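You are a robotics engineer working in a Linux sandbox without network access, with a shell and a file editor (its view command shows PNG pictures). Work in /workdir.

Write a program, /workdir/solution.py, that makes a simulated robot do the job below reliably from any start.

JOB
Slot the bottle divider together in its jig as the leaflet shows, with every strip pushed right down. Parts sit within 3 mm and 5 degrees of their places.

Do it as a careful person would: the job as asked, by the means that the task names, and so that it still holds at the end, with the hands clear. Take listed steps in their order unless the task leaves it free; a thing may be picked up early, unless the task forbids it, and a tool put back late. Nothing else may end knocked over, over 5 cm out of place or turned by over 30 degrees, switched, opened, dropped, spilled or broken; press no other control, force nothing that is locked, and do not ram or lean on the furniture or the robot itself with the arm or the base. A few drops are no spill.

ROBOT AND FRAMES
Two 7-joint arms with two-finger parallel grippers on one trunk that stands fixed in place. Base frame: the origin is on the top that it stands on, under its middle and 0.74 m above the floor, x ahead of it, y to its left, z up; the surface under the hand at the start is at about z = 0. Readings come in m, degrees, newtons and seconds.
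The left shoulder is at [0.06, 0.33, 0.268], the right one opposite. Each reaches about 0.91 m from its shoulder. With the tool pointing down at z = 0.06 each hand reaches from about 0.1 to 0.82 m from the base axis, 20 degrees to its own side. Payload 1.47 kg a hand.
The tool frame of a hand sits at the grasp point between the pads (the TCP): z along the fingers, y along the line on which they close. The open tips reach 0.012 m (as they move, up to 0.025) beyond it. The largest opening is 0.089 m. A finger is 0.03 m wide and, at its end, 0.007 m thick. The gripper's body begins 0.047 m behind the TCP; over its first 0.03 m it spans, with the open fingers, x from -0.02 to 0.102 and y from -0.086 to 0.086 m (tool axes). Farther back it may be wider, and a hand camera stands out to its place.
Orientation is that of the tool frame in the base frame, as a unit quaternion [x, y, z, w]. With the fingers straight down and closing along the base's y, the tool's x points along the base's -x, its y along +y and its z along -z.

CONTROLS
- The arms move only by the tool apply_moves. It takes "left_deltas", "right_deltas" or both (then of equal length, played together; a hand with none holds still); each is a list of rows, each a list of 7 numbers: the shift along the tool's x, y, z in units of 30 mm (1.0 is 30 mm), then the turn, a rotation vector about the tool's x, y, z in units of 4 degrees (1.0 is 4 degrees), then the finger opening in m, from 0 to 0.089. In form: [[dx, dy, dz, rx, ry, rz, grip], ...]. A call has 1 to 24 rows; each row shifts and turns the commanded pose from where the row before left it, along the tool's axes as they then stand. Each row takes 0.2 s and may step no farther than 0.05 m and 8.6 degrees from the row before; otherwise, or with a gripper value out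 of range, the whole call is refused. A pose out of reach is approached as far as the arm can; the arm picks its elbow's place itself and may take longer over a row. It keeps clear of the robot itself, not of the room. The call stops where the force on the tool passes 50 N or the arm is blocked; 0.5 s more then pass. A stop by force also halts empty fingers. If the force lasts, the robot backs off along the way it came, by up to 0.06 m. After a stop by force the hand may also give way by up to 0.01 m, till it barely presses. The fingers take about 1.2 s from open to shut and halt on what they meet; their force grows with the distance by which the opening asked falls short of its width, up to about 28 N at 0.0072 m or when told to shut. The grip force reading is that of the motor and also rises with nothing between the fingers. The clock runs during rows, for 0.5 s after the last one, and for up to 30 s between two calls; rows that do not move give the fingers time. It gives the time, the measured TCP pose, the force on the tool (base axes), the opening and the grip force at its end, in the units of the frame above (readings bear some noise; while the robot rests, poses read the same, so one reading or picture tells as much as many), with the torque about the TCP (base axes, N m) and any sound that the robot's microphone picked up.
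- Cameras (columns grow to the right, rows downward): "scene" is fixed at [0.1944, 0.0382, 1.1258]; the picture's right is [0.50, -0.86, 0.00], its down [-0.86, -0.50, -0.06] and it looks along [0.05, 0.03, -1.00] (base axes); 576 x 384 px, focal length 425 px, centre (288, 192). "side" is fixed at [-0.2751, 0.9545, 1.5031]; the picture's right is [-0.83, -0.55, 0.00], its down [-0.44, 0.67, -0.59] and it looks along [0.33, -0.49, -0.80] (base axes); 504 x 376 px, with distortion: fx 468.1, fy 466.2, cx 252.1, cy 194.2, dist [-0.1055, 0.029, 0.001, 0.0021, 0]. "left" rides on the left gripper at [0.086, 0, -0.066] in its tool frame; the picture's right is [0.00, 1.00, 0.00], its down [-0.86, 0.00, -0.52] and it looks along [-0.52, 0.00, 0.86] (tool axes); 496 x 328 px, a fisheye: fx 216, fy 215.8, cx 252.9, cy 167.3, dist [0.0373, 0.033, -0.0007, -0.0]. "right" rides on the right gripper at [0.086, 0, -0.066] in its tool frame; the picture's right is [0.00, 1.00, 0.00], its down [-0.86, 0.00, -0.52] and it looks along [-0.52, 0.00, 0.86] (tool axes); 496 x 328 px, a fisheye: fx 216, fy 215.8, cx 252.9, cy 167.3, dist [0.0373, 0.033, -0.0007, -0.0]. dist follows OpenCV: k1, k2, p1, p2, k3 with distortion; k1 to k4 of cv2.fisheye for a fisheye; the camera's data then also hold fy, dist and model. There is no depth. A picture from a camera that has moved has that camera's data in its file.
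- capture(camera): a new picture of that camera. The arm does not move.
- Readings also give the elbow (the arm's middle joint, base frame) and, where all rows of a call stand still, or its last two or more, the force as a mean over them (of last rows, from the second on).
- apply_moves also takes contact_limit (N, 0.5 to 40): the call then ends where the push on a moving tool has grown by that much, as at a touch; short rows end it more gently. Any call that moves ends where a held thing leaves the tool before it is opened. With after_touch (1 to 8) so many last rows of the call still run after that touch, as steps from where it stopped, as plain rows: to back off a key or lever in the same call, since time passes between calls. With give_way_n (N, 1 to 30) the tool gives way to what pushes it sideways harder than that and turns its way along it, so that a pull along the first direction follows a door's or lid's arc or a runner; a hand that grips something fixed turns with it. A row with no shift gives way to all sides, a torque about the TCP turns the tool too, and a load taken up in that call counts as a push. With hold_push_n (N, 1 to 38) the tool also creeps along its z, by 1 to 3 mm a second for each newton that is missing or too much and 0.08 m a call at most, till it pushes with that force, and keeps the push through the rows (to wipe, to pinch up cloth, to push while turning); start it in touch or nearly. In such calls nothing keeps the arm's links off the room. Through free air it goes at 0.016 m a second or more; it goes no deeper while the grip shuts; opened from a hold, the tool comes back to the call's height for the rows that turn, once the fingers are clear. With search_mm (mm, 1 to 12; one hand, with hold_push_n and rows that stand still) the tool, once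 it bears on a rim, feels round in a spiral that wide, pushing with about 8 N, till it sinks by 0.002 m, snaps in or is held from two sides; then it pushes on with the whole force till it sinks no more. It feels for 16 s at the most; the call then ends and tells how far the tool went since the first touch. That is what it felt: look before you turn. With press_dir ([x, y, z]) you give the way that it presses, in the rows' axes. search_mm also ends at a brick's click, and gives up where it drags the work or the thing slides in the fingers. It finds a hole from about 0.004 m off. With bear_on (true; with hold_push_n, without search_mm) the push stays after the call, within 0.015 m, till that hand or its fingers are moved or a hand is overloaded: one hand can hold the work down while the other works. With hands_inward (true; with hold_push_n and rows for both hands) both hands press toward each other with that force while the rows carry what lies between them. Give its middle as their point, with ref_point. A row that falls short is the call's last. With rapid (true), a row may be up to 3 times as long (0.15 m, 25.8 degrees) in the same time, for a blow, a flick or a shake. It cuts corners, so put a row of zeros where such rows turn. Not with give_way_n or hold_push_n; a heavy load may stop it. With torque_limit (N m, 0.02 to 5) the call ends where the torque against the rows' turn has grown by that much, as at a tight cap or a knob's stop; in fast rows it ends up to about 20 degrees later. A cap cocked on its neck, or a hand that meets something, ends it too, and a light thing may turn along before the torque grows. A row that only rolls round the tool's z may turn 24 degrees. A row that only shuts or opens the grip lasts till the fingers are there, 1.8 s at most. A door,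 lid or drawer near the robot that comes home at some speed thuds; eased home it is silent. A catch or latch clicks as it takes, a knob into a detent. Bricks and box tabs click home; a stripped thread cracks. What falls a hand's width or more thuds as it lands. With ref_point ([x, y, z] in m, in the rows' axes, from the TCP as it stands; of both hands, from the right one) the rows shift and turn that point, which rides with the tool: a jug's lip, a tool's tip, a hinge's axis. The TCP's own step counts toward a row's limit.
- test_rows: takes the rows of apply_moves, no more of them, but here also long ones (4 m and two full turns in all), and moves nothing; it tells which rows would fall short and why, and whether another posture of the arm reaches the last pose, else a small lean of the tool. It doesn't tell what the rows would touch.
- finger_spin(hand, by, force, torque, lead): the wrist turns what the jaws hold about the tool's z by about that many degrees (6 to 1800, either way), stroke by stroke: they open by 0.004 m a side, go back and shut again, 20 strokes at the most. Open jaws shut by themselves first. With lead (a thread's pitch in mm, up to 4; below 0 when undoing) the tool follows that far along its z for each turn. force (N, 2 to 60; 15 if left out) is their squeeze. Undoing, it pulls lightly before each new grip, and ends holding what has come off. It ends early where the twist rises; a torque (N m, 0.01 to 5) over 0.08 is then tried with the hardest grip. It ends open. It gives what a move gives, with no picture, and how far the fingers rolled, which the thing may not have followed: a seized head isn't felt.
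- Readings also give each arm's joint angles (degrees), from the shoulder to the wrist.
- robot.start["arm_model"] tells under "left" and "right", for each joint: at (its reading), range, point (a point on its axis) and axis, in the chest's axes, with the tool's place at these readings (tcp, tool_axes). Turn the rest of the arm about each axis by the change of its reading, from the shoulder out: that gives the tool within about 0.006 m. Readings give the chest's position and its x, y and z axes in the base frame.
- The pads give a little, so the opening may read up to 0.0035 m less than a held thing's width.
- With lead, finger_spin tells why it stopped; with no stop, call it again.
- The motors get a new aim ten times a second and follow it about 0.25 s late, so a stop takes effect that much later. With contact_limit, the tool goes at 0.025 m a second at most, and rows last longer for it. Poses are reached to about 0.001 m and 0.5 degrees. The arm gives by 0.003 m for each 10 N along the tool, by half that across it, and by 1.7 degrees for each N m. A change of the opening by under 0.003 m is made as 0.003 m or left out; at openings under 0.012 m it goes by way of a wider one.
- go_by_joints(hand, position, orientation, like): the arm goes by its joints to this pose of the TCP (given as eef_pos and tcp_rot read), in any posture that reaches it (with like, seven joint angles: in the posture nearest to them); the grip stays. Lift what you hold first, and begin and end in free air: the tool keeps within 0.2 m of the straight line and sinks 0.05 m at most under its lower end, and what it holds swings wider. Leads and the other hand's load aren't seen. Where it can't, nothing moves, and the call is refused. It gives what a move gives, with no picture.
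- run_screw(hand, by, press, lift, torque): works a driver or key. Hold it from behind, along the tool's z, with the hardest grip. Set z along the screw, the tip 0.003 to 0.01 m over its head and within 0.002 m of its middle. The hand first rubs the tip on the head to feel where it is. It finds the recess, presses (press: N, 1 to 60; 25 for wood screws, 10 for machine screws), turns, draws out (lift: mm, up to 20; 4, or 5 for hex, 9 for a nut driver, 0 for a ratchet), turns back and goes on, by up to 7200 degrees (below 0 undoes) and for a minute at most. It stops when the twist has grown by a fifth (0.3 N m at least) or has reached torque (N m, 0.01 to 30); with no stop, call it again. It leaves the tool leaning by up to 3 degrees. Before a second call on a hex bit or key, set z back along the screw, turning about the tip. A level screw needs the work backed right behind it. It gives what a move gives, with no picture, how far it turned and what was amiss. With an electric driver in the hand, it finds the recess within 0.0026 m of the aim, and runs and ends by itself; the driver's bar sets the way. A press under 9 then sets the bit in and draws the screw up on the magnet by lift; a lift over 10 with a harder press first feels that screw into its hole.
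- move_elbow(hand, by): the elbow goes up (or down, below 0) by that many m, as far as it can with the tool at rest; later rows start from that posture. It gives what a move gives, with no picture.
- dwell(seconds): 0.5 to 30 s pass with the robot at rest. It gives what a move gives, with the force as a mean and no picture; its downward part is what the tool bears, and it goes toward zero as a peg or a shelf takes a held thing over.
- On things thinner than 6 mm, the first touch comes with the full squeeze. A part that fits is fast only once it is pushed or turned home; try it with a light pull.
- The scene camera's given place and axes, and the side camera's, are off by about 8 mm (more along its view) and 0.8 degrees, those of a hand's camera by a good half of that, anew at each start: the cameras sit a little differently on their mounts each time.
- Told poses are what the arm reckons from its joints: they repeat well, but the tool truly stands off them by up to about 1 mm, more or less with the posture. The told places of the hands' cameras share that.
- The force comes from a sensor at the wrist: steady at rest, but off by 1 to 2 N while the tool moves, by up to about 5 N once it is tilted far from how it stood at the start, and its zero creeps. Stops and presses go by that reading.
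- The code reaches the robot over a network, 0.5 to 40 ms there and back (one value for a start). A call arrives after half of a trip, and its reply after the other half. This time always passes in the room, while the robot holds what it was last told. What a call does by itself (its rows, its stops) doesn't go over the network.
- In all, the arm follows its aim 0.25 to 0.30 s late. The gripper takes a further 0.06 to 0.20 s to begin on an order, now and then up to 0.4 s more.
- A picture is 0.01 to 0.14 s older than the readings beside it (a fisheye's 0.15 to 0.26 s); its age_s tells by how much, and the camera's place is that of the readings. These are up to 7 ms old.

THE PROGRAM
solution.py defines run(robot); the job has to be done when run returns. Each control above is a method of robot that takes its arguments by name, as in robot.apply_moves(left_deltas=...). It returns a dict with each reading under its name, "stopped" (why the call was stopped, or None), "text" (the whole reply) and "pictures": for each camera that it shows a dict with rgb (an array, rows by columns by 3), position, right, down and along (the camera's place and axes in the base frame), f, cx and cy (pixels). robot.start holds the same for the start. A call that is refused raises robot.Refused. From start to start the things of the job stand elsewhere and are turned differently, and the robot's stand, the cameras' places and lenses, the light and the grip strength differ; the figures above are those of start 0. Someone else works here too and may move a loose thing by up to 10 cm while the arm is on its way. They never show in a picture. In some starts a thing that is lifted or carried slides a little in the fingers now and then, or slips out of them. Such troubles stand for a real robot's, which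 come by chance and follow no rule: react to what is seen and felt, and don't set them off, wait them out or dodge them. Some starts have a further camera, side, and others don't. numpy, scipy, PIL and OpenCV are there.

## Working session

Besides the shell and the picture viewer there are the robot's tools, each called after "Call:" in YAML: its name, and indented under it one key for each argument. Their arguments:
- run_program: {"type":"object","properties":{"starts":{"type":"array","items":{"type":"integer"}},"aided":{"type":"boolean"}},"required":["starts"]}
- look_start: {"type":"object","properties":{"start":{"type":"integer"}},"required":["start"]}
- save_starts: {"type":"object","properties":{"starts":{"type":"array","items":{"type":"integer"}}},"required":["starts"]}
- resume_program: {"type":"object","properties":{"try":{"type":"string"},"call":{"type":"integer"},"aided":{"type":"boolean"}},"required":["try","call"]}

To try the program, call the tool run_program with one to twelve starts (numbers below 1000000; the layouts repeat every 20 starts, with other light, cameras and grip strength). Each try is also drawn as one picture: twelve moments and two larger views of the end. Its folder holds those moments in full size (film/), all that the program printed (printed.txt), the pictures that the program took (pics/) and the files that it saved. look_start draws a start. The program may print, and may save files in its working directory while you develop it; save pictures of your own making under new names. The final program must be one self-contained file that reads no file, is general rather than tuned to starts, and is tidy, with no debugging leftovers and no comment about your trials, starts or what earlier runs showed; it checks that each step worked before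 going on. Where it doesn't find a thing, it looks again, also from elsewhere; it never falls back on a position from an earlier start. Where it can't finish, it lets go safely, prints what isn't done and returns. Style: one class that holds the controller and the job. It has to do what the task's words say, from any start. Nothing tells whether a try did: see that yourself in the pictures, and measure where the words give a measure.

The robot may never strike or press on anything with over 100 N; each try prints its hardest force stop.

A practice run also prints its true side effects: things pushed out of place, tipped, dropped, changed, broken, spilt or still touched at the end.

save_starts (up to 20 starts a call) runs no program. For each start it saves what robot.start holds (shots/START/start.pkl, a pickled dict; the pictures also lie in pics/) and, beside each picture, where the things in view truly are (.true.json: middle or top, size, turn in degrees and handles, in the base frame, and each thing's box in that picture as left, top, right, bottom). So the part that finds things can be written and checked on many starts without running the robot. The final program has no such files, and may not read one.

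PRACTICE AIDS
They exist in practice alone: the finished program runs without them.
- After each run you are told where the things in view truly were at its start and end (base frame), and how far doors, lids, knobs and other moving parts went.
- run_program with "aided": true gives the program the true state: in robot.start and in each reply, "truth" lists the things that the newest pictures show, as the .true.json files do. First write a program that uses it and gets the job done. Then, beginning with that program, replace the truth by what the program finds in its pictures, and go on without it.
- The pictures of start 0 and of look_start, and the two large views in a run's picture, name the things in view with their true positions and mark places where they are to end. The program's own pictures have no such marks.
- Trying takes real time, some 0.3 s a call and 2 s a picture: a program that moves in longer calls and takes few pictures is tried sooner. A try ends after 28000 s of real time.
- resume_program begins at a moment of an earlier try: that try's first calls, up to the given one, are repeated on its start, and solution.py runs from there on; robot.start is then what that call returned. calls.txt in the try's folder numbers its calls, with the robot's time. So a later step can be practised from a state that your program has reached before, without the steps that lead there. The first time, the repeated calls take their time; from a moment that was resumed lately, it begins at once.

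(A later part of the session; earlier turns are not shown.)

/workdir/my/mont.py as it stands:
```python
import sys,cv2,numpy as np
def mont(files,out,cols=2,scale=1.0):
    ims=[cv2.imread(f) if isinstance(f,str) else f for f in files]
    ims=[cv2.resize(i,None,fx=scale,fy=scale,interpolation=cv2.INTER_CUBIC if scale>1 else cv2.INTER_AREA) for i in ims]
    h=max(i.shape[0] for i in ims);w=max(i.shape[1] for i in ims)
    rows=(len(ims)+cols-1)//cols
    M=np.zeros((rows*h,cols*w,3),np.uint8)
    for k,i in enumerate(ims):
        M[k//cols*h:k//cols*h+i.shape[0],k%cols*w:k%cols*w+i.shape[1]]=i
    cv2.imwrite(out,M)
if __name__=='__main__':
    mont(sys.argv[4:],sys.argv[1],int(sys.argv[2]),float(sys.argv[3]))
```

View /workdir/my/a.png

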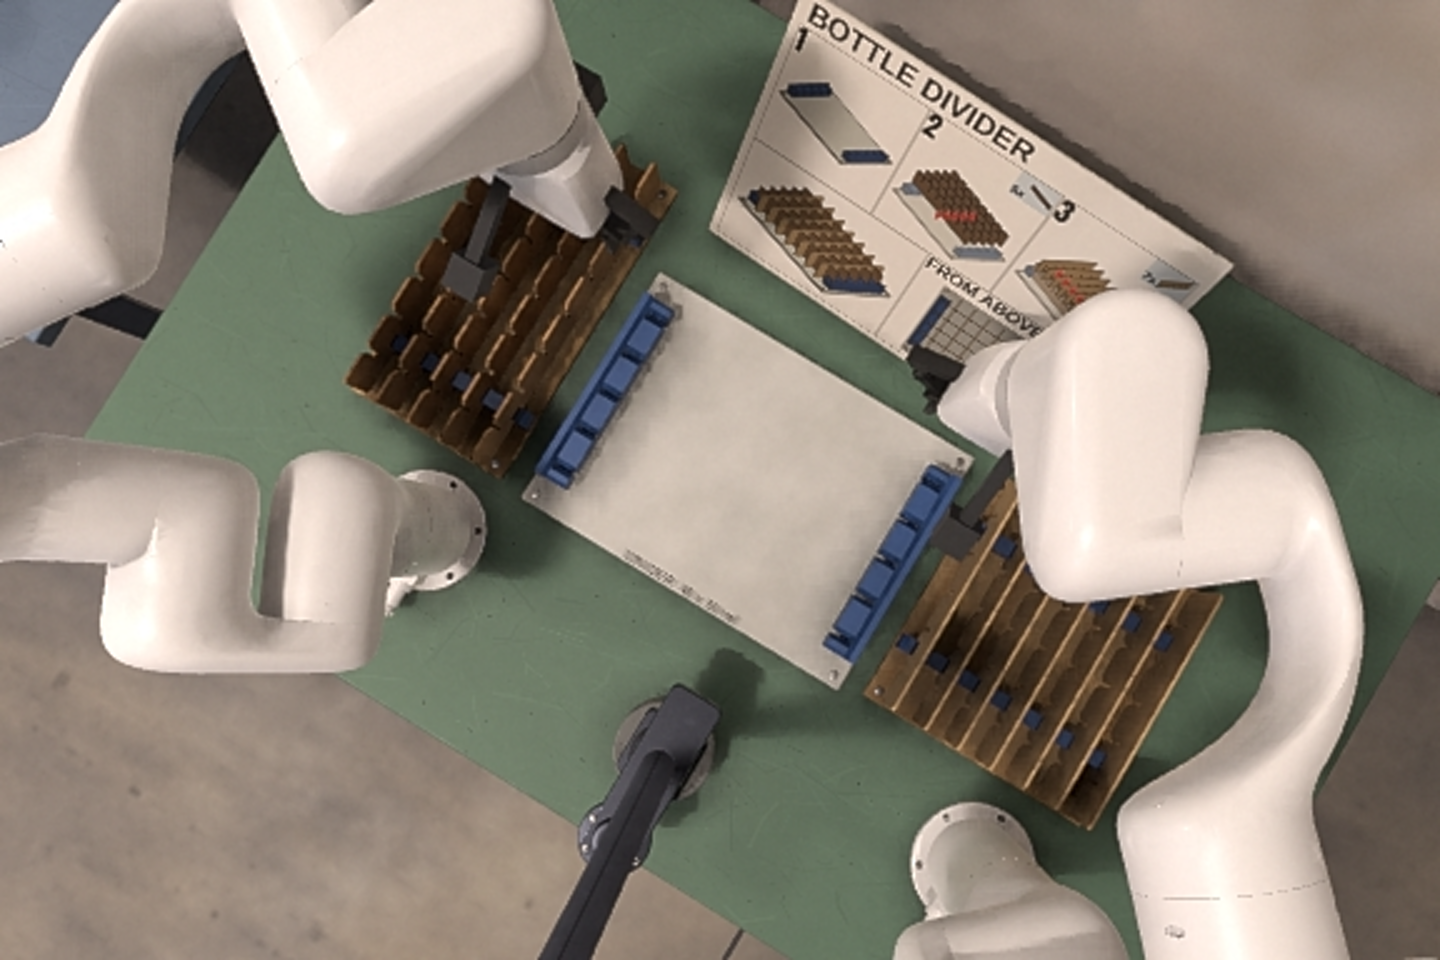

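View /workdir/my/b.png

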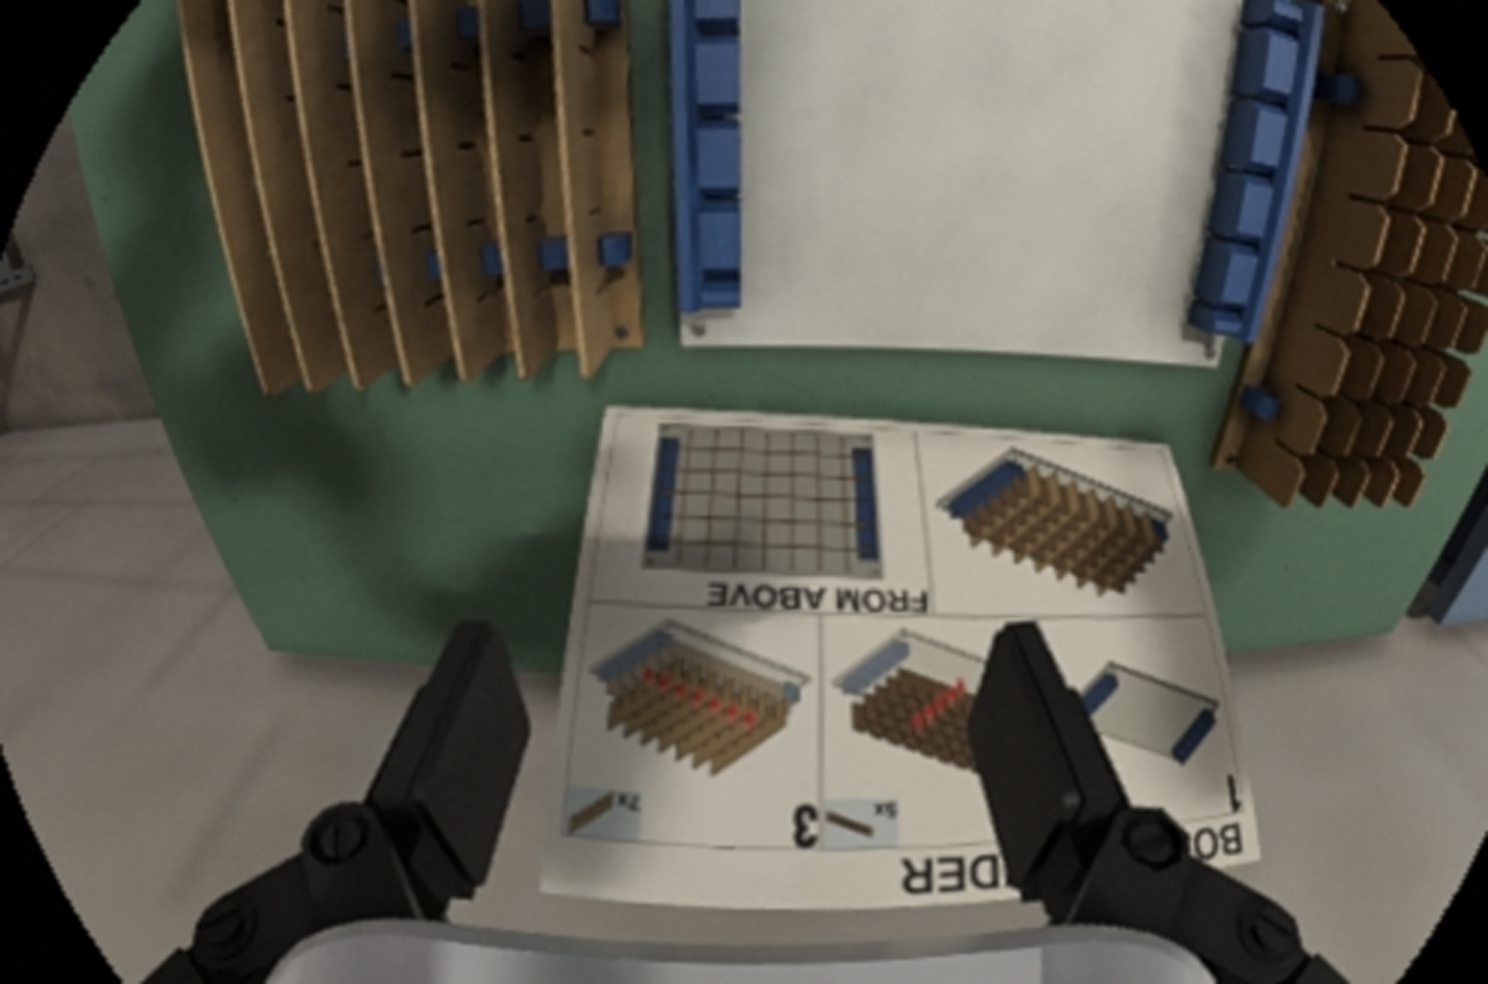

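View /workdir/my/c.png

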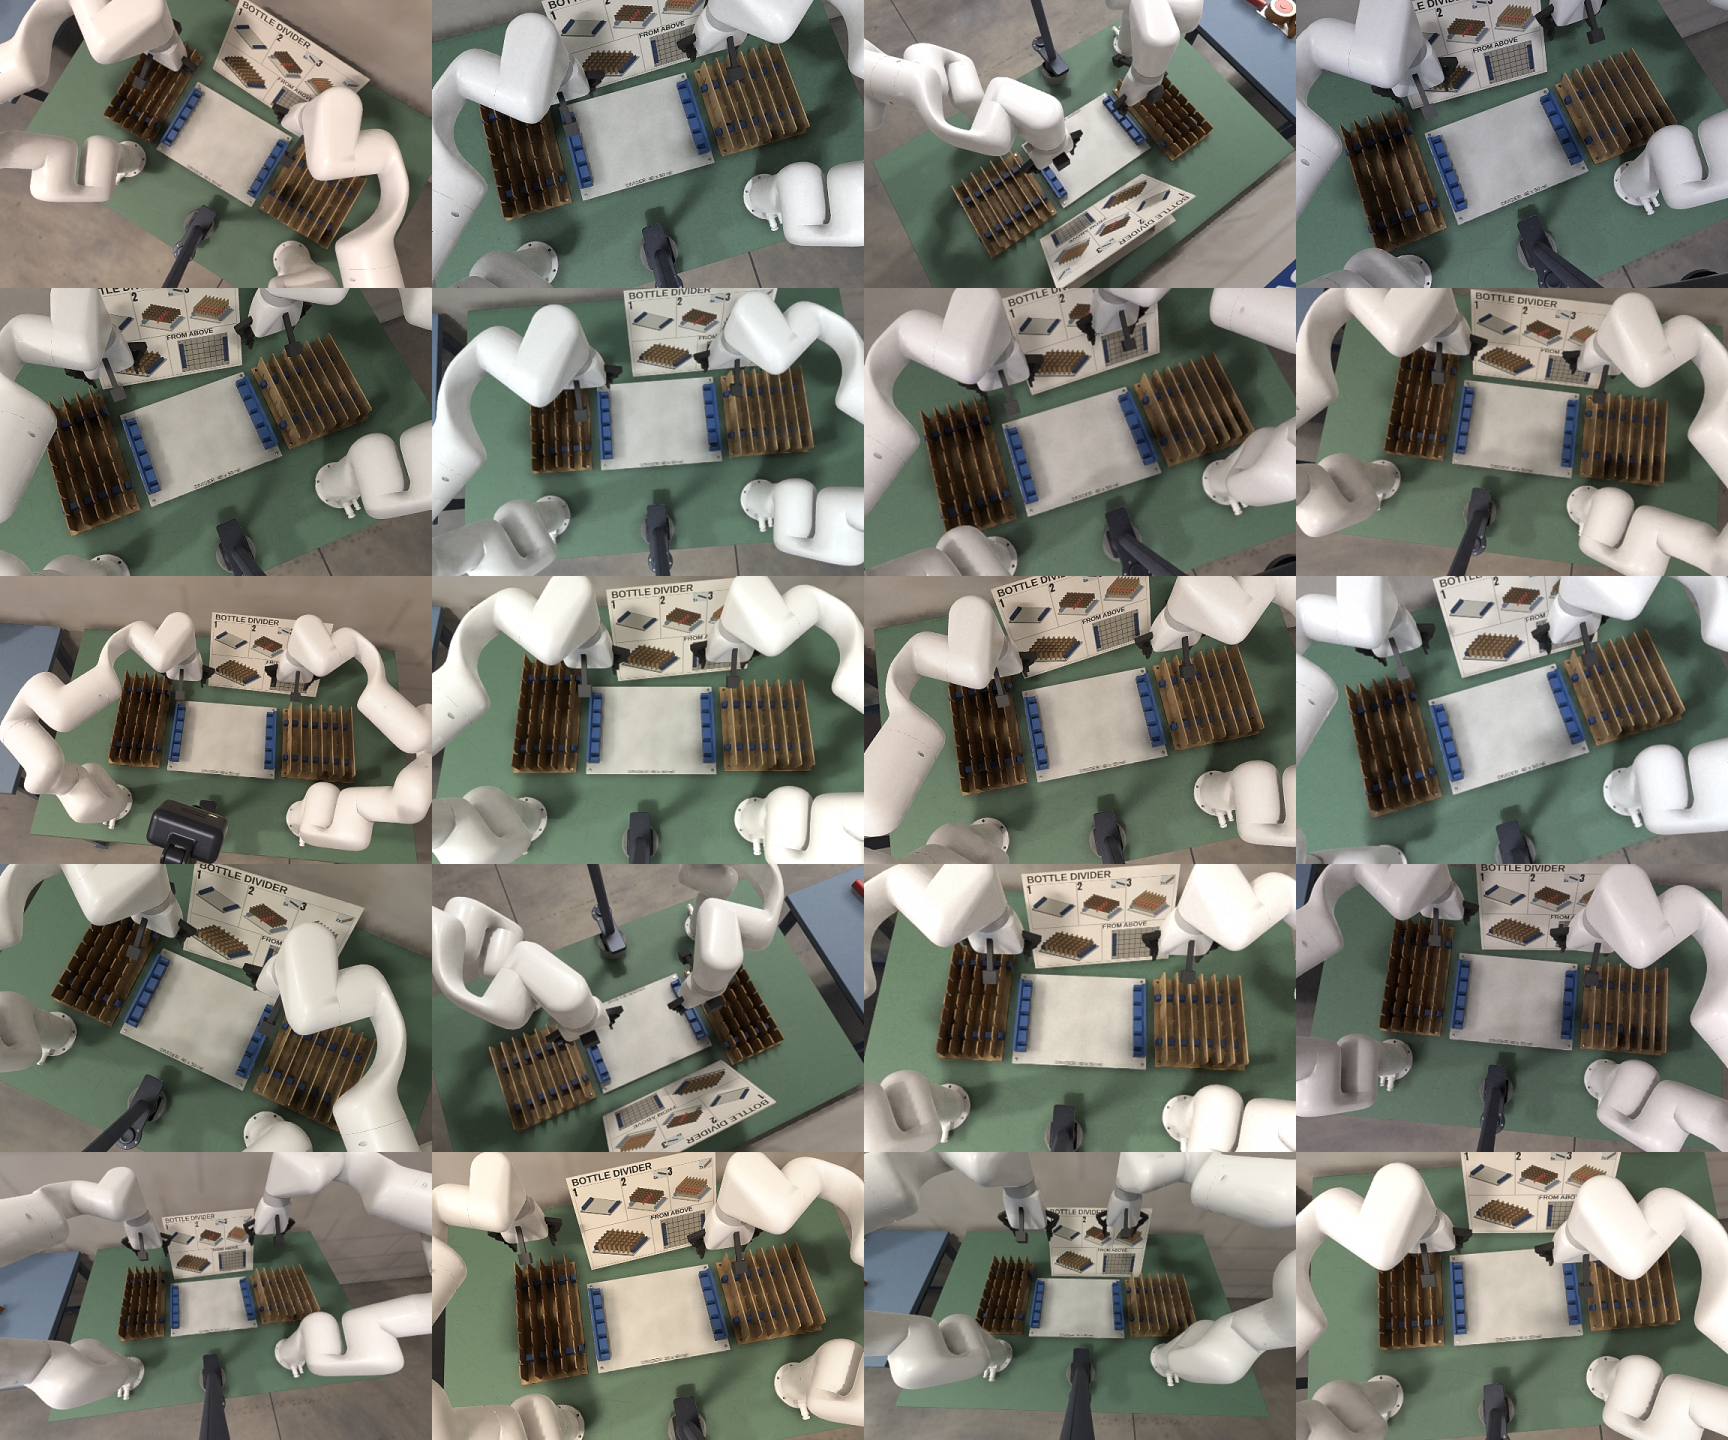

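```bash
cd /workdir; cat > my/base.py <<'E'
import numpy as np, pickle, cv2
from scipy.spatial.transform import Rotation as Rot
DOWN=np.diag([-1.,1.,-1.])
def down(yaw=0,pitch=0,roll=0):
    return Rot.from_euler('z',yaw,degrees=True).as_matrix()@DOWN@Rot.from_euler('yx',[pitch,roll],degrees=True).as_matrix()
class B:
    def __init__(s,robot):
        s.r=robot; s.last=robot.start; s.grip={'left':0.089,'right':0.089}; s.log=[]
    def pose(s,h):
        return np.array(s.last[h+'_eef_pos']),Rot.from_quat(s.last[h+'_tcp_rot']).as_matrix()
    def rows(s,p0,R0,p1,R1,g,step=0.04,astep=8.0):
        rv=Rot.from_matrix(R0.T@R1).as_rotvec()
        n=max(1,int(np.ceil(max(np.linalg.norm(p1-p0)/step,np.degrees(np.linalg.norm(rv))/astep))))
        out=[]
        for i in range(n):
            R=R0@Rot.from_rotvec(rv*i/n).as_matrix()
            out.append([*(R.T@(p1-p0)/n/0.03),*(np.degrees(rv)/n/4),g])
        return [[float(v) for v in r] for r in out]
    def go(s,h,p,R=None,g=None,step=0.04,hold=0,**kw):
        p0,R0=s.pose(h)
        if R is None:R=R0
        if g is not None:s.grip[h]=g
        rows=s.rows(p0,R0,np.array(p,float),R,s.grip[h],step)+[[0,0,0,0,0,0,s.grip[h]]]*hold
        for i in range(0,len(rows),24):
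            s.last=s.r.apply_moves(**{h+'_deltas':rows[i:i+24]},**kw)
            if s.last['stopped']:break
        p2,R2=s.pose(h)
        print('go',h,np.round(p,4),'err mm',np.round((p2-p)*1e3,1),'ang',np.round(np.degrees(Rot.from_matrix(R2@R.T).as_rotvec()),2),'F',s.last[h+'_contact_force'],'T',s.last[h+'_torque'],'op',s.last[h+'_opening'],s.last[h+'_grip_force'],'t',s.last['time'],s.last['stopped'],list(s.last.get('pictures',{})))
        return s.last
    def cap(s,c,tag=''):
        r=s.r.capture(camera=c)
        s.last=r
        s.log.append((tag,c,r))
        return r['pictures'][c]
    def save(s):
        pickle.dump(s.log,open('log.pkl','wb'))
E
cat > my/e1.py <<'E'
def run(robot):
    b=B(robot)
    J=np.array([0.28,0.072,0])
    r=b.go('left',[0.3,0.4,0.3],down(0))
    print(r['text'])
    b.go('right',[0.3,-0.3,0.3],down(0))
    r=robot.capture(camera='scene'); print(r['text']); print(r.keys())
    b.go('right',[0.33,0.072,0.25],down(0),0.03); b.cap('right')
    b.go('right',[0.33,0.072,0.12],down(0)); b.cap('right')
    b.go('right',[0.33,-0.06,0.10],down(0)); b.cap('right')
    b.go('right',[0.28,-0.03,0.10],down(-90)); print(b.last['right_joint angles']); b.cap('right')
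    b.go('right',[0.30,-0.06,0.06],down(-90)); b.cap('right')
    b.go('right',[0.28,-0.03,0.25],down(-90)); b.cap('right')
    b.go('right',[0.33,-0.2,0.25],down(0)); b.cap('right')
    b.go('right',[0.3,-0.167,0.12],down(0)); b.cap('right')
    b.go('right',[0.3,-0.3,0.3],down(0))
    b.go('left',[0.36,0.36,0.25],down(0),0.03); b.cap('left')
    b.go('left',[0.33,0.311,0.12],down(0)); b.cap('left')
    b.go('left',[0.33,0.27,0.12],down(90)); print(b.last['left_joint angles']); b.cap('left')
    b.go('left',[0.28,0.2,0.1],down(90)); b.cap('left')
    b.go('left',[0.28,0.072,0.2],down(90)); b.cap('left')
    b.go('left',[0.42,0.03,0.2],down(0,-30)); b.cap('left')
    b.save()
E
cat my/base.py my/e1.py > solution.py
```

```text
(no output)
```

Call:
run_program:
  starts: [0]
  aided: true

```text
start 0: the program crashed; ended at 7 s after 5 calls; force stops 0; side effects: none; picture: runs/002_start0/film.png
truly, at the start (base frame, m): long divider strip middle [0.325, 0.459, 0.047], turned 0.0 degrees; long divider strip middle [0.325, 0.422, 0.047], turned 0.0 degrees; long divider strip middle [0.325, 0.385, 0.047], turned 0.0 degrees; long divider strip middle [0.325, 0.348, 0.047], turned 0.0 degrees; long divider strip middle [0.325, 0.311, 0.047], turned 0.0 degrees; short divider strip middle [0.285, -0.167, 0.047], turned 0.0 degrees; short divider strip middle [0.285, -0.203, 0.047], turned 0.0 degrees; short divider strip middle [0.285, -0.239, 0.047], turned 0.0 degrees; short divider strip middle [0.285, -0.275, 0.047], turned 0.0 degrees; short divider strip middle [0.285, -0.311, 0.047], turned 0.0 degrees; short divider strip middle [0.285, -0.347, 0.047], turned 0.0 degrees; short divider strip middle [0.285, -0.383, 0.047], turned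 0.0 degrees; leaflet middle [0.571, 0.028, 0.133], turned -93.0 degrees
truly, at the end (base frame, m): long divider strip middle [0.325, 0.459, 0.047], turned 0.0 degrees; long divider strip middle [0.325, 0.422, 0.047], turned 0.0 degrees; long divider strip middle [0.325, 0.385, 0.047], turned 0.0 degrees; long divider strip middle [0.325, 0.348, 0.047], turned 0.0 degrees; long divider strip middle [0.325, 0.311, 0.047], turned 0.0 degrees; short divider strip middle [0.285, -0.167, 0.047], turned 0.0 degrees; short divider strip middle [0.285, -0.203, 0.047], turned 0.0 degrees; short divider strip middle [0.285, -0.239, 0.047], turned 0.0 degrees; short divider strip middle [0.285, -0.275, 0.047], turned 0.0 degrees; short divider strip middle [0.285, -0.311, 0.047], turned 0.0 degrees; short divider strip middle [0.285, -0.347, 0.047], turned 0.0 degrees; short divider strip middle [0.285, -0.383, 0.047], turned 0.0 degrees; leaflet middle [0.571, 0.028, 0.133], turned -93.0 degrees
go left [0.3 0.4 0.3] err mm [-0.2 -0.3 -0.3] ang [-0.11  0.    0.11] F [0.0, -0.4, 0.0] T [0.08, 0.0, 0.01] op 0.0888 0.1 t 1.5 None []
time: 1.5
left_eef_pos: [0.2998, 0.3997, 0.2997]
left_tcp_rot: [-0.001, 1.0, -0.001, 0.0]
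left_contact_force: [0.0, -0.4, 0.0]
left_torque: [0.08, 0.0, 0.01]
left_opening: 0.0888
left_grip_force: 0.1
left_joint angles: [49.9, -66.5, -36.6, 139.6, -33.7, 100.0, -153.2]
left_elbow: [-0.0779, 0.543, 0.424]
right_eef_pos: [0.384, -0.0759, 0.3351]
right_tcp_rot: [0.0, 1.0, 0.0, 0.001]
right_contact_force: [0.0, 0.0, 0.1]
right_torque: [-0.01, 0.0, 0.0]
right_opening: 0.0888
right_grip_force: 0.0
right_joint angles: [42.8, -13.2, -4.1, 113.2, -1.0, 79.8, -141.0]
right_elbow: [0.051, -0.3431, 0.5649]
left joints allow a turn about the tool's z of: [80.0, -360.0]
chest position: [0.0001, 0.0, 0.268]
chest axes: [[1.0, 0.0001, 0.0], [-0.0001, 1.0, 0.0], [0.0, 0.0, 1.0]]
go right [ 0.3 -0.3  0.3] err mm [-0.1 -0.1 -0.9] ang [ 0.   -0.11  0.  ] F [0.1, 0.2, 0.6] T [-0.02, 0.01, -0.01] op 0.0888 0.0 t 3.6 None []
taken
dict_keys(['stopped', 'text', 'taken', 'truth', 'pictures'])
go right [0.33  0.072 0.25 ] err mm [ 0.5 -1.   1.6] ang [-0.11 -0.11 -0.23] F [-0.5, -0.3, 0.3] T [0.04, -0.08, -0.01] op 0.03 0.0 t 7.0 None []
Traceback (most recent call last):
  File "solution.py", line 45, in run
    b.go('right',[0.33,0.072,0.12],down(0)); b.cap('right')
    ~~~~^^^^^^^^^^^^^^^^^^^^^^^^^^^^^^^^^^^
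  File "solution.py", line 20, in go
    p0,R0=s.pose(h)
          ~~~~~~^^^
  File "solution.py", line 10, in pose
    return np.array(s.last[h+'_eef_pos']),Rot.from_quat(s.last[h+'_tcp_rot']).as_matrix()
                    ~~~~~~^^^^^^^^^^^^^^
KeyError: 'right_eef_pos'
```

```bash
cd /workdir; python3 - <<'E'
s=open('my/base.py').read()
s=s.replace("        s.last=r\n        s.log.append((tag,c,r))","        s.log.append((tag,c,r,s.last))")
open('my/base.py','w').write(s)
E
cat my/base.py my/e1.py > solution.py
```

```text
(no output)
```

Call:
run_program:
  starts: [0]
  aided: true

```text
start 0: the program ran to its end; ended at 34 s after 32 calls; force stops 0; side effects: none; picture: runs/003_start0/film.png
truly, at the start (base frame, m): long divider strip middle [0.325, 0.459, 0.047], turned 0.0 degrees; long divider strip middle [0.325, 0.422, 0.047], turned 0.0 degrees; long divider strip middle [0.325, 0.385, 0.047], turned 0.0 degrees; long divider strip middle [0.325, 0.348, 0.047], turned 0.0 degrees; long divider strip middle [0.325, 0.311, 0.047], turned 0.0 degrees; short divider strip middle [0.285, -0.167, 0.047], turned 0.0 degrees; short divider strip middle [0.285, -0.203, 0.047], turned 0.0 degrees; short divider strip middle [0.285, -0.239, 0.047], turned 0.0 degrees; short divider strip middle [0.285, -0.275, 0.047], turned 0.0 degrees; short divider strip middle [0.285, -0.311, 0.047], turned 0.0 degrees; short divider strip middle [0.285, -0.347, 0.047], turned 0.0 degrees; short divider strip middle [0.285, -0.383, 0.047], turned 0.0 degrees; leaflet middle [0.571, 0.028, 0.133], turned -93.0 degrees
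truly, at the end (base frame, m): long divider strip middle [0.325, 0.459, 0.047], turned 0.0 degrees; long divider strip middle [0.325, 0.422, 0.047], turned 0.0 degrees; long divider strip middle [0.325, 0.385, 0.047], turned 0.0 degrees; long divider strip middle [0.325, 0.348, 0.047], turned 0.0 degrees; long divider strip middle [0.325, 0.311, 0.047], turned 0.0 degrees; short divider strip middle [0.285, -0.167, 0.047], turned 0.0 degrees; short divider strip middle [0.285, -0.203, 0.047], turned 0.0 degrees; short divider strip middle [0.285, -0.239, 0.047], turned 0.0 degrees; short divider strip middle [0.285, -0.275, 0.047], turned 0.0 degrees; short divider strip middle [0.285, -0.311, 0.047], turned 0.0 degrees; short divider strip middle [0.285, -0.347, 0.047], turned 0.0 degrees; short divider strip middle [0.285, -0.383, 0.047], turned 0.0 degrees; leaflet middle [0.571, 0.028, 0.133], turned -93.0 degrees
-0.0001, 1.0, 0.0], [0.0, 0.0, 1.0]]
go right [ 0.3 -0.3  0.3] err mm [-0.1 -0.1 -0.9] ang [ 0.   -0.11  0.  ] F [0.1, 0.2, 0.6] T [-0.02, 0.01, -0.01] op 0.0888 0.0 t 3.6 None []
taken
dict_keys(['stopped', 'text', 'taken', 'truth', 'pictures'])
go right [0.33  0.072 0.25 ] err mm [ 0.9 -1.2  1.6] ang [-0.11  0.   -0.11] F [-0.3, -0.3, 0.2] T [0.04, -0.05, -0.01] op 0.03 0.0 t 7.0 None []
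go right [0.33  0.072 0.12 ] err mm [-0.5  0.9 -0.3] ang [-0.11  0.11 -0.11] F [-0.4, -0.1, 0.3] T [0.02, -0.07, -0.01] op 0.03 0.0 t 8.5 None []
go right [ 0.33 -0.06  0.1 ] err mm [ 0.5  0.9 -1. ] ang [-0.11  0.    0.  ] F [-0.3, -0.3, 0.5] T [0.05, -0.06, 0.01] op 0.03 0.1 t 10.6 None []
go right [ 0.28 -0.03  0.1 ] err mm [-0.1  0.4  0.6] ang [ 0.49 -0.16 -0.  ] F [-0.1, -0.5, 0.5] T [0.07, -0.01, -0.01] op 0.03 0.0 t 13.6 None []
[38.9, -6.7, 15.0, 147.7, 3.1, 38.3, -38.6]
go right [ 0.3  -0.06  0.06] err mm [-0.1 -0.3  0.2] ang [-0.08 -0.08  0.16] F [-0.5, -0.1, 0.4] T [0.03, -0.08, 0.01] op 0.03 0.0 t 14.6 None []
go right [ 0.28 -0.03  0.25] err mm [ 0.5 -0.8 -0.2] ang [-0.16 -0.    0.08] F [-0.3, -0.2, -0.3] T [0.05, -0.04, 0.0] op 0.03 0.1 t 16.1 None []
go right [ 0.33 -0.2   0.25] err mm [-0.6  0.  -0.3] ang [ 0.34  0.23 -0.11] F [-0.2, -0.3, 0.4] T [0.04, -0.02, 0.0] op 0.03 0.0 t 19.1 None []
go right [ 0.3   -0.167  0.12 ] err mm [-0.6 -0.2 -0.8] ang [-0.46  0.34  0.34] F [-0.5, 0.4, -0.3] T [-0.05, -0.07, 0.0] op 0.03 0.1 t 20.5 None []
go right [ 0.3 -0.3  0.3] err mm [-0.8 -1.5 -0.1] ang [ 0.46 -0.69 -0.23] F [-0.2, -0.5, 0.7] T [0.08, -0.03, -0.01] op 0.03 0.0 t 22.3 None []
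go left [0.36 0.36 0.25] err mm [0.  0.3 0.3] ang [0.   0.11 0.11] F [0.1, -0.1, -0.1] T [0.01, 0.01, 0.0] op 0.0296 0.1 t 24.0 None []
go left [0.33  0.311 0.12 ] err mm [-0.6  0.2 -0.2] ang [0.   0.34 0.11] F [0.0, 0.3, -0.1] T [-0.02, 0.0, -0.01] op 0.0296 0.1 t 25.3 None []
go left [0.33 0.27 0.12] err mm [ 0.8  0.3 -0.1] ang [ 0.08 -0.24 -0.16] F [-0.1, 0.1, -0.2] T [-0.01, -0.02, 0.0] op 0.0296 0.1 t 28.3 None []
[49.3, -37.0, -39.6, 162.4, -29.7, 51.3, -54.9]
go left [0.28 0.2  0.1 ] err mm [-0.9 -0.8 -0.3] ang [ 0.24 -0.4  -0.4 ] F [0.2, -0.1, -0.1] T [0.02, 0.03, -0.01] op 0.0296 0.2 t 29.5 None []
go left [0.28  0.072 0.2  ] err mm [1.1 0.7 0.8] ang [-0.24  0.41  0.16] F [0.0, -0.2, 0.1] T [0.03, 0.0, -0.01] op 0.0296 0.0 t 31.1 None []
go left [0.42 0.03 0.2 ] err mm [0.8 0.9 0.7] ang [0.22 0.2  0.06] F [0.2, 0.4, 0.0] T [-0.04, 0.01, -0.08] op 0.0296 0.0 t 34.1 None []
```

```bash
cd /workdir; ls runs/003_start0 runs/003_start0/pics; cat runs/003_start0/calls.txt | head -8; f=($(ls runs/003_start0/pics/*.png)); python3 my/mont.py my/a.png 2 2 ${f[@]:0:0} $(ls runs/003_start0/pics/*right.png | tail -8 | head -6)
```

```text
runs/003_start0:
calls.txt
film
film.png
log.pkl
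pics
printed.txt
solution.py

runs/003_start0/pics:
000_left.json
000_left.png
000_right.json
000_right.png
000_scene.json
000_scene.png
000_side.json
000_side.png
003_scene.json
003_scene.png
005_right.json
005_right.png
007_right.json
007_right.png
010_right.json
010_right.png
012_right.json
012_right.png
014_right.json
014_right.png
017_right.json
017_right.png
019_right.json
019_right.png
021_right.json
021_right.png
025_left.json
025_left.png
027_left.json
027_left.png
030_left.json
030_left.png
032_left.json
032_left.png
034_left.json
034_left.png
037_left.json
037_left.png
1 1.5 s apply_moves
2 3.6 s apply_moves
3 3.6 s capture
4 7.0 s apply_moves
5 7.0 s capture
6 8.5 s apply_moves
7 8.5 s capture
8 10.6 s apply_moves
```

View /workdir/my/a.png

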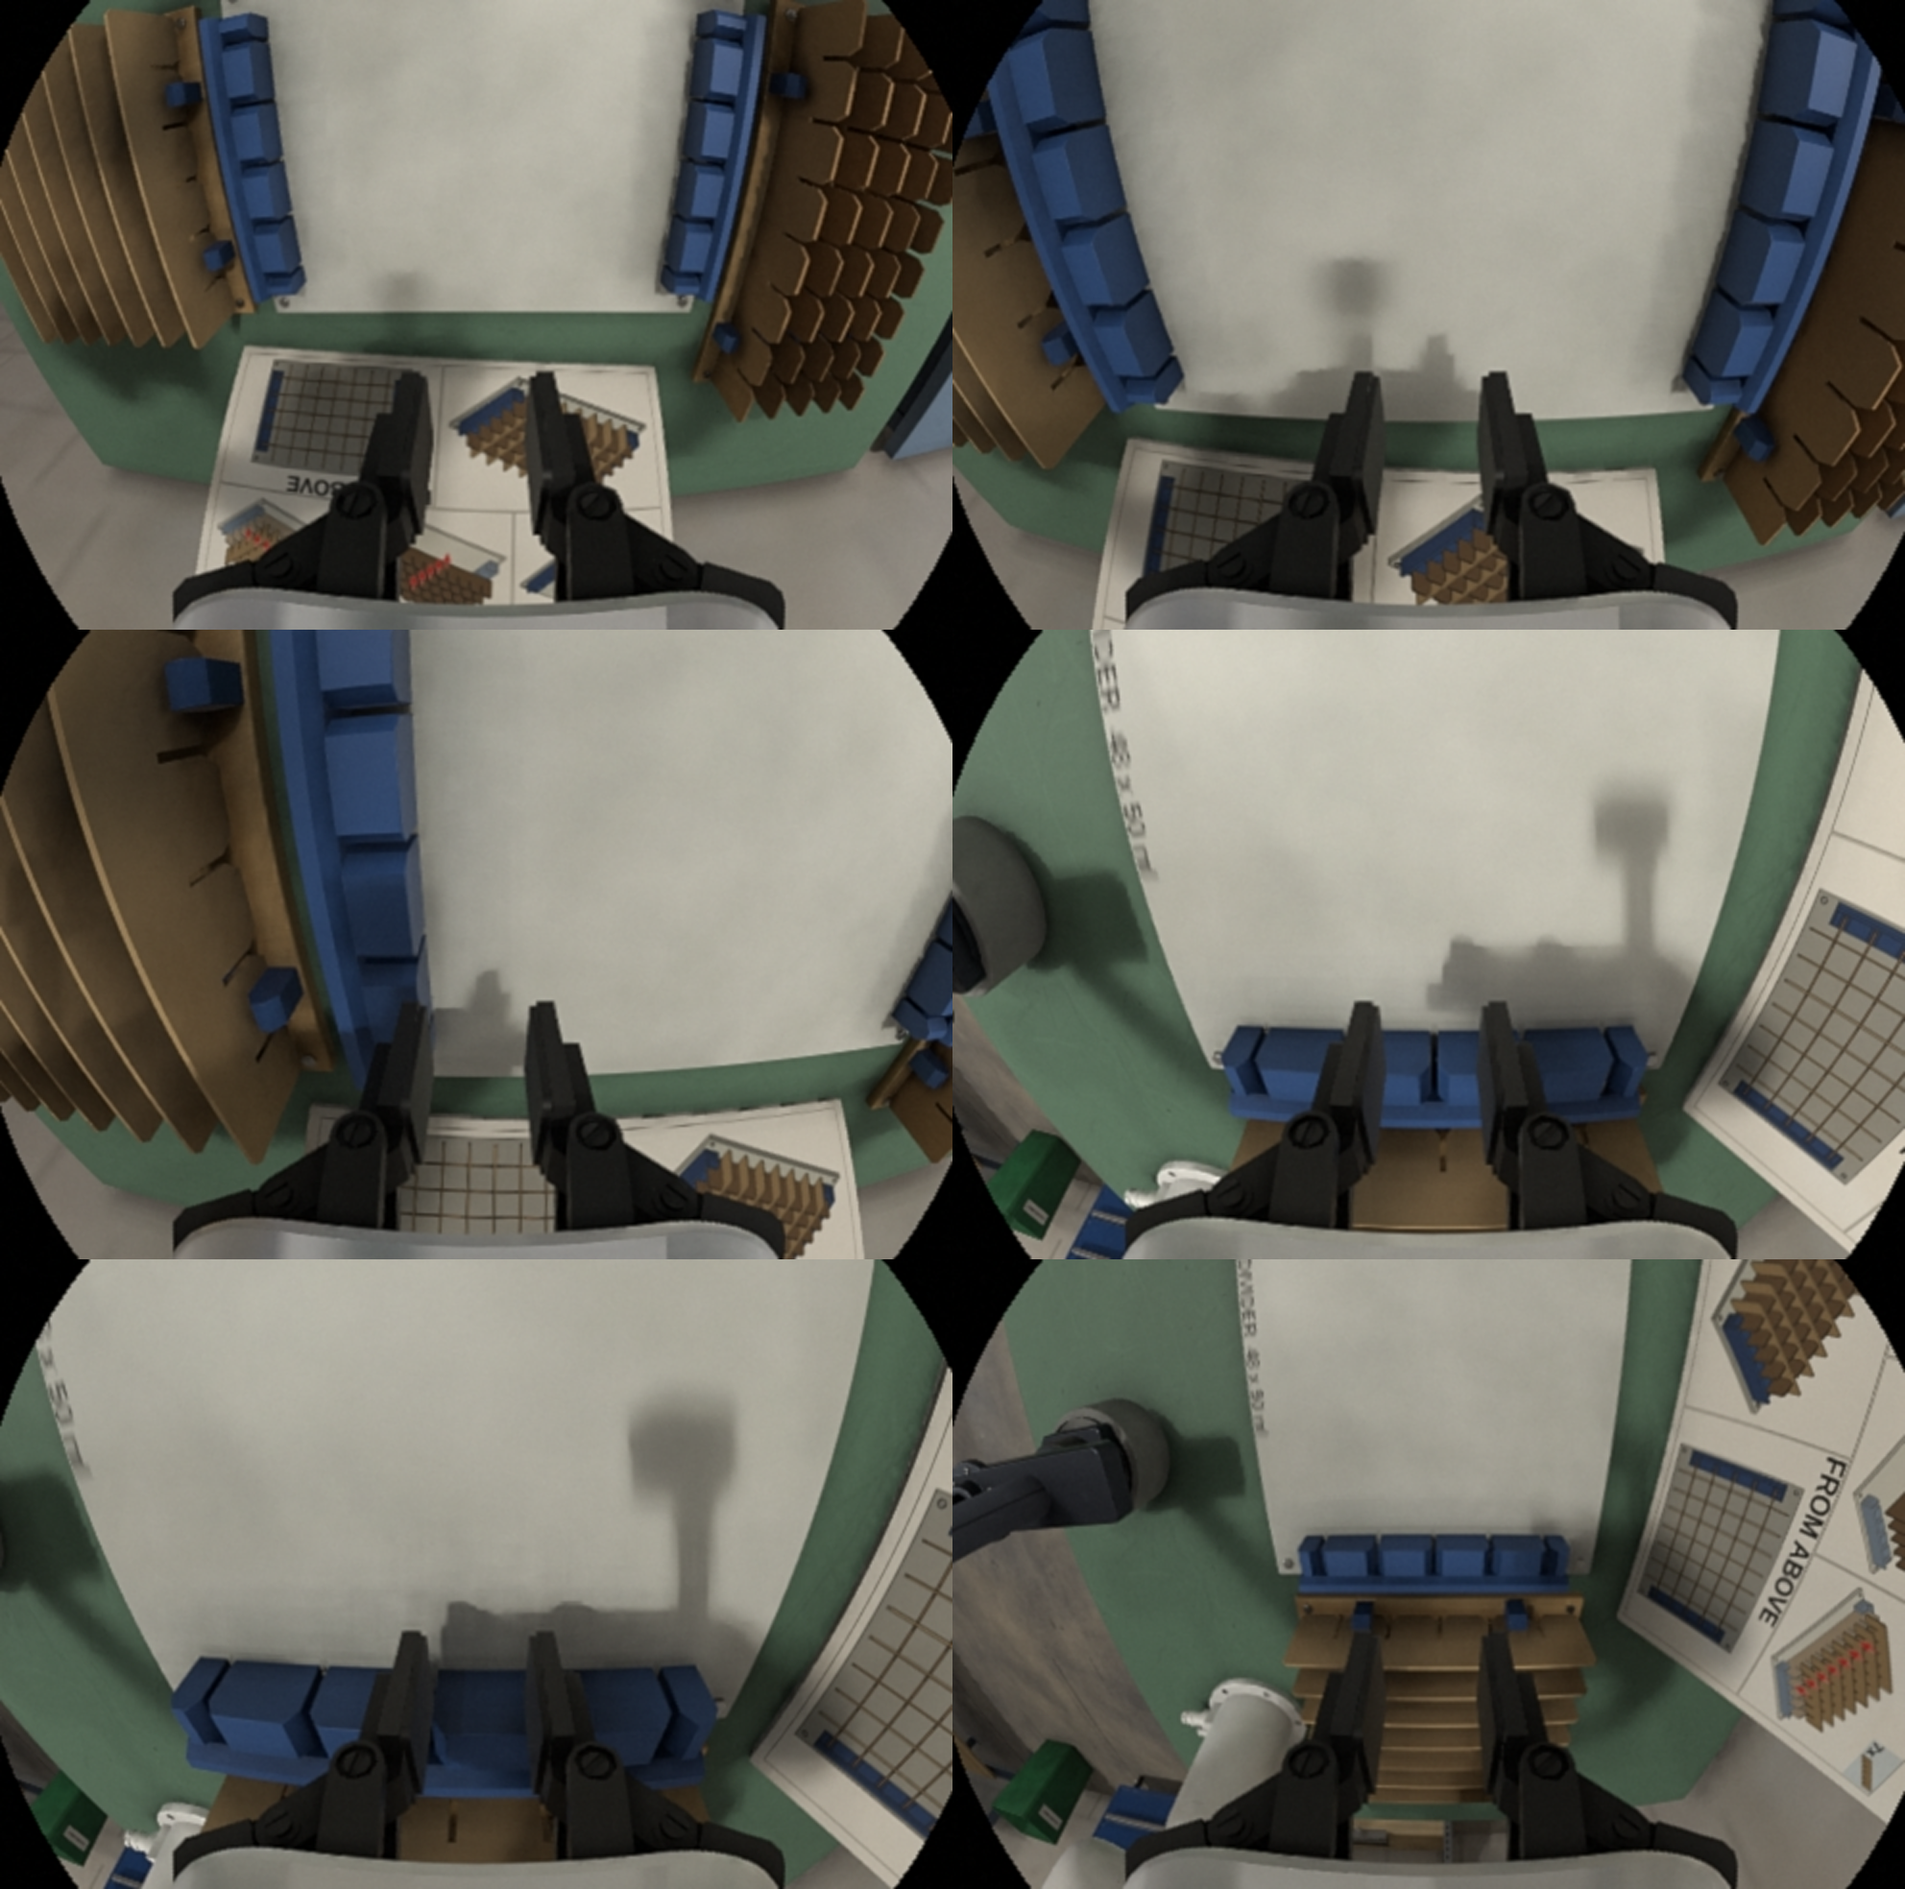

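```bash
cd /workdir; P=runs/003_start0/pics; python3 my/mont.py my/a.png 2 1.7 $P/019_right.png $P/021_right.png $P/025_left.png $P/027_left.png $P/030_left.png $P/032_left.png;  python3 -c "
import cv2
i=cv2.imread('$P/037_left.png');i=cv2.resize(i[::-1,::-1],None,fx=3,fy=3,interpolation=cv2.INTER_CUBIC);cv2.imwrite('my/b.png',i)"
```

```text
(no output)
```

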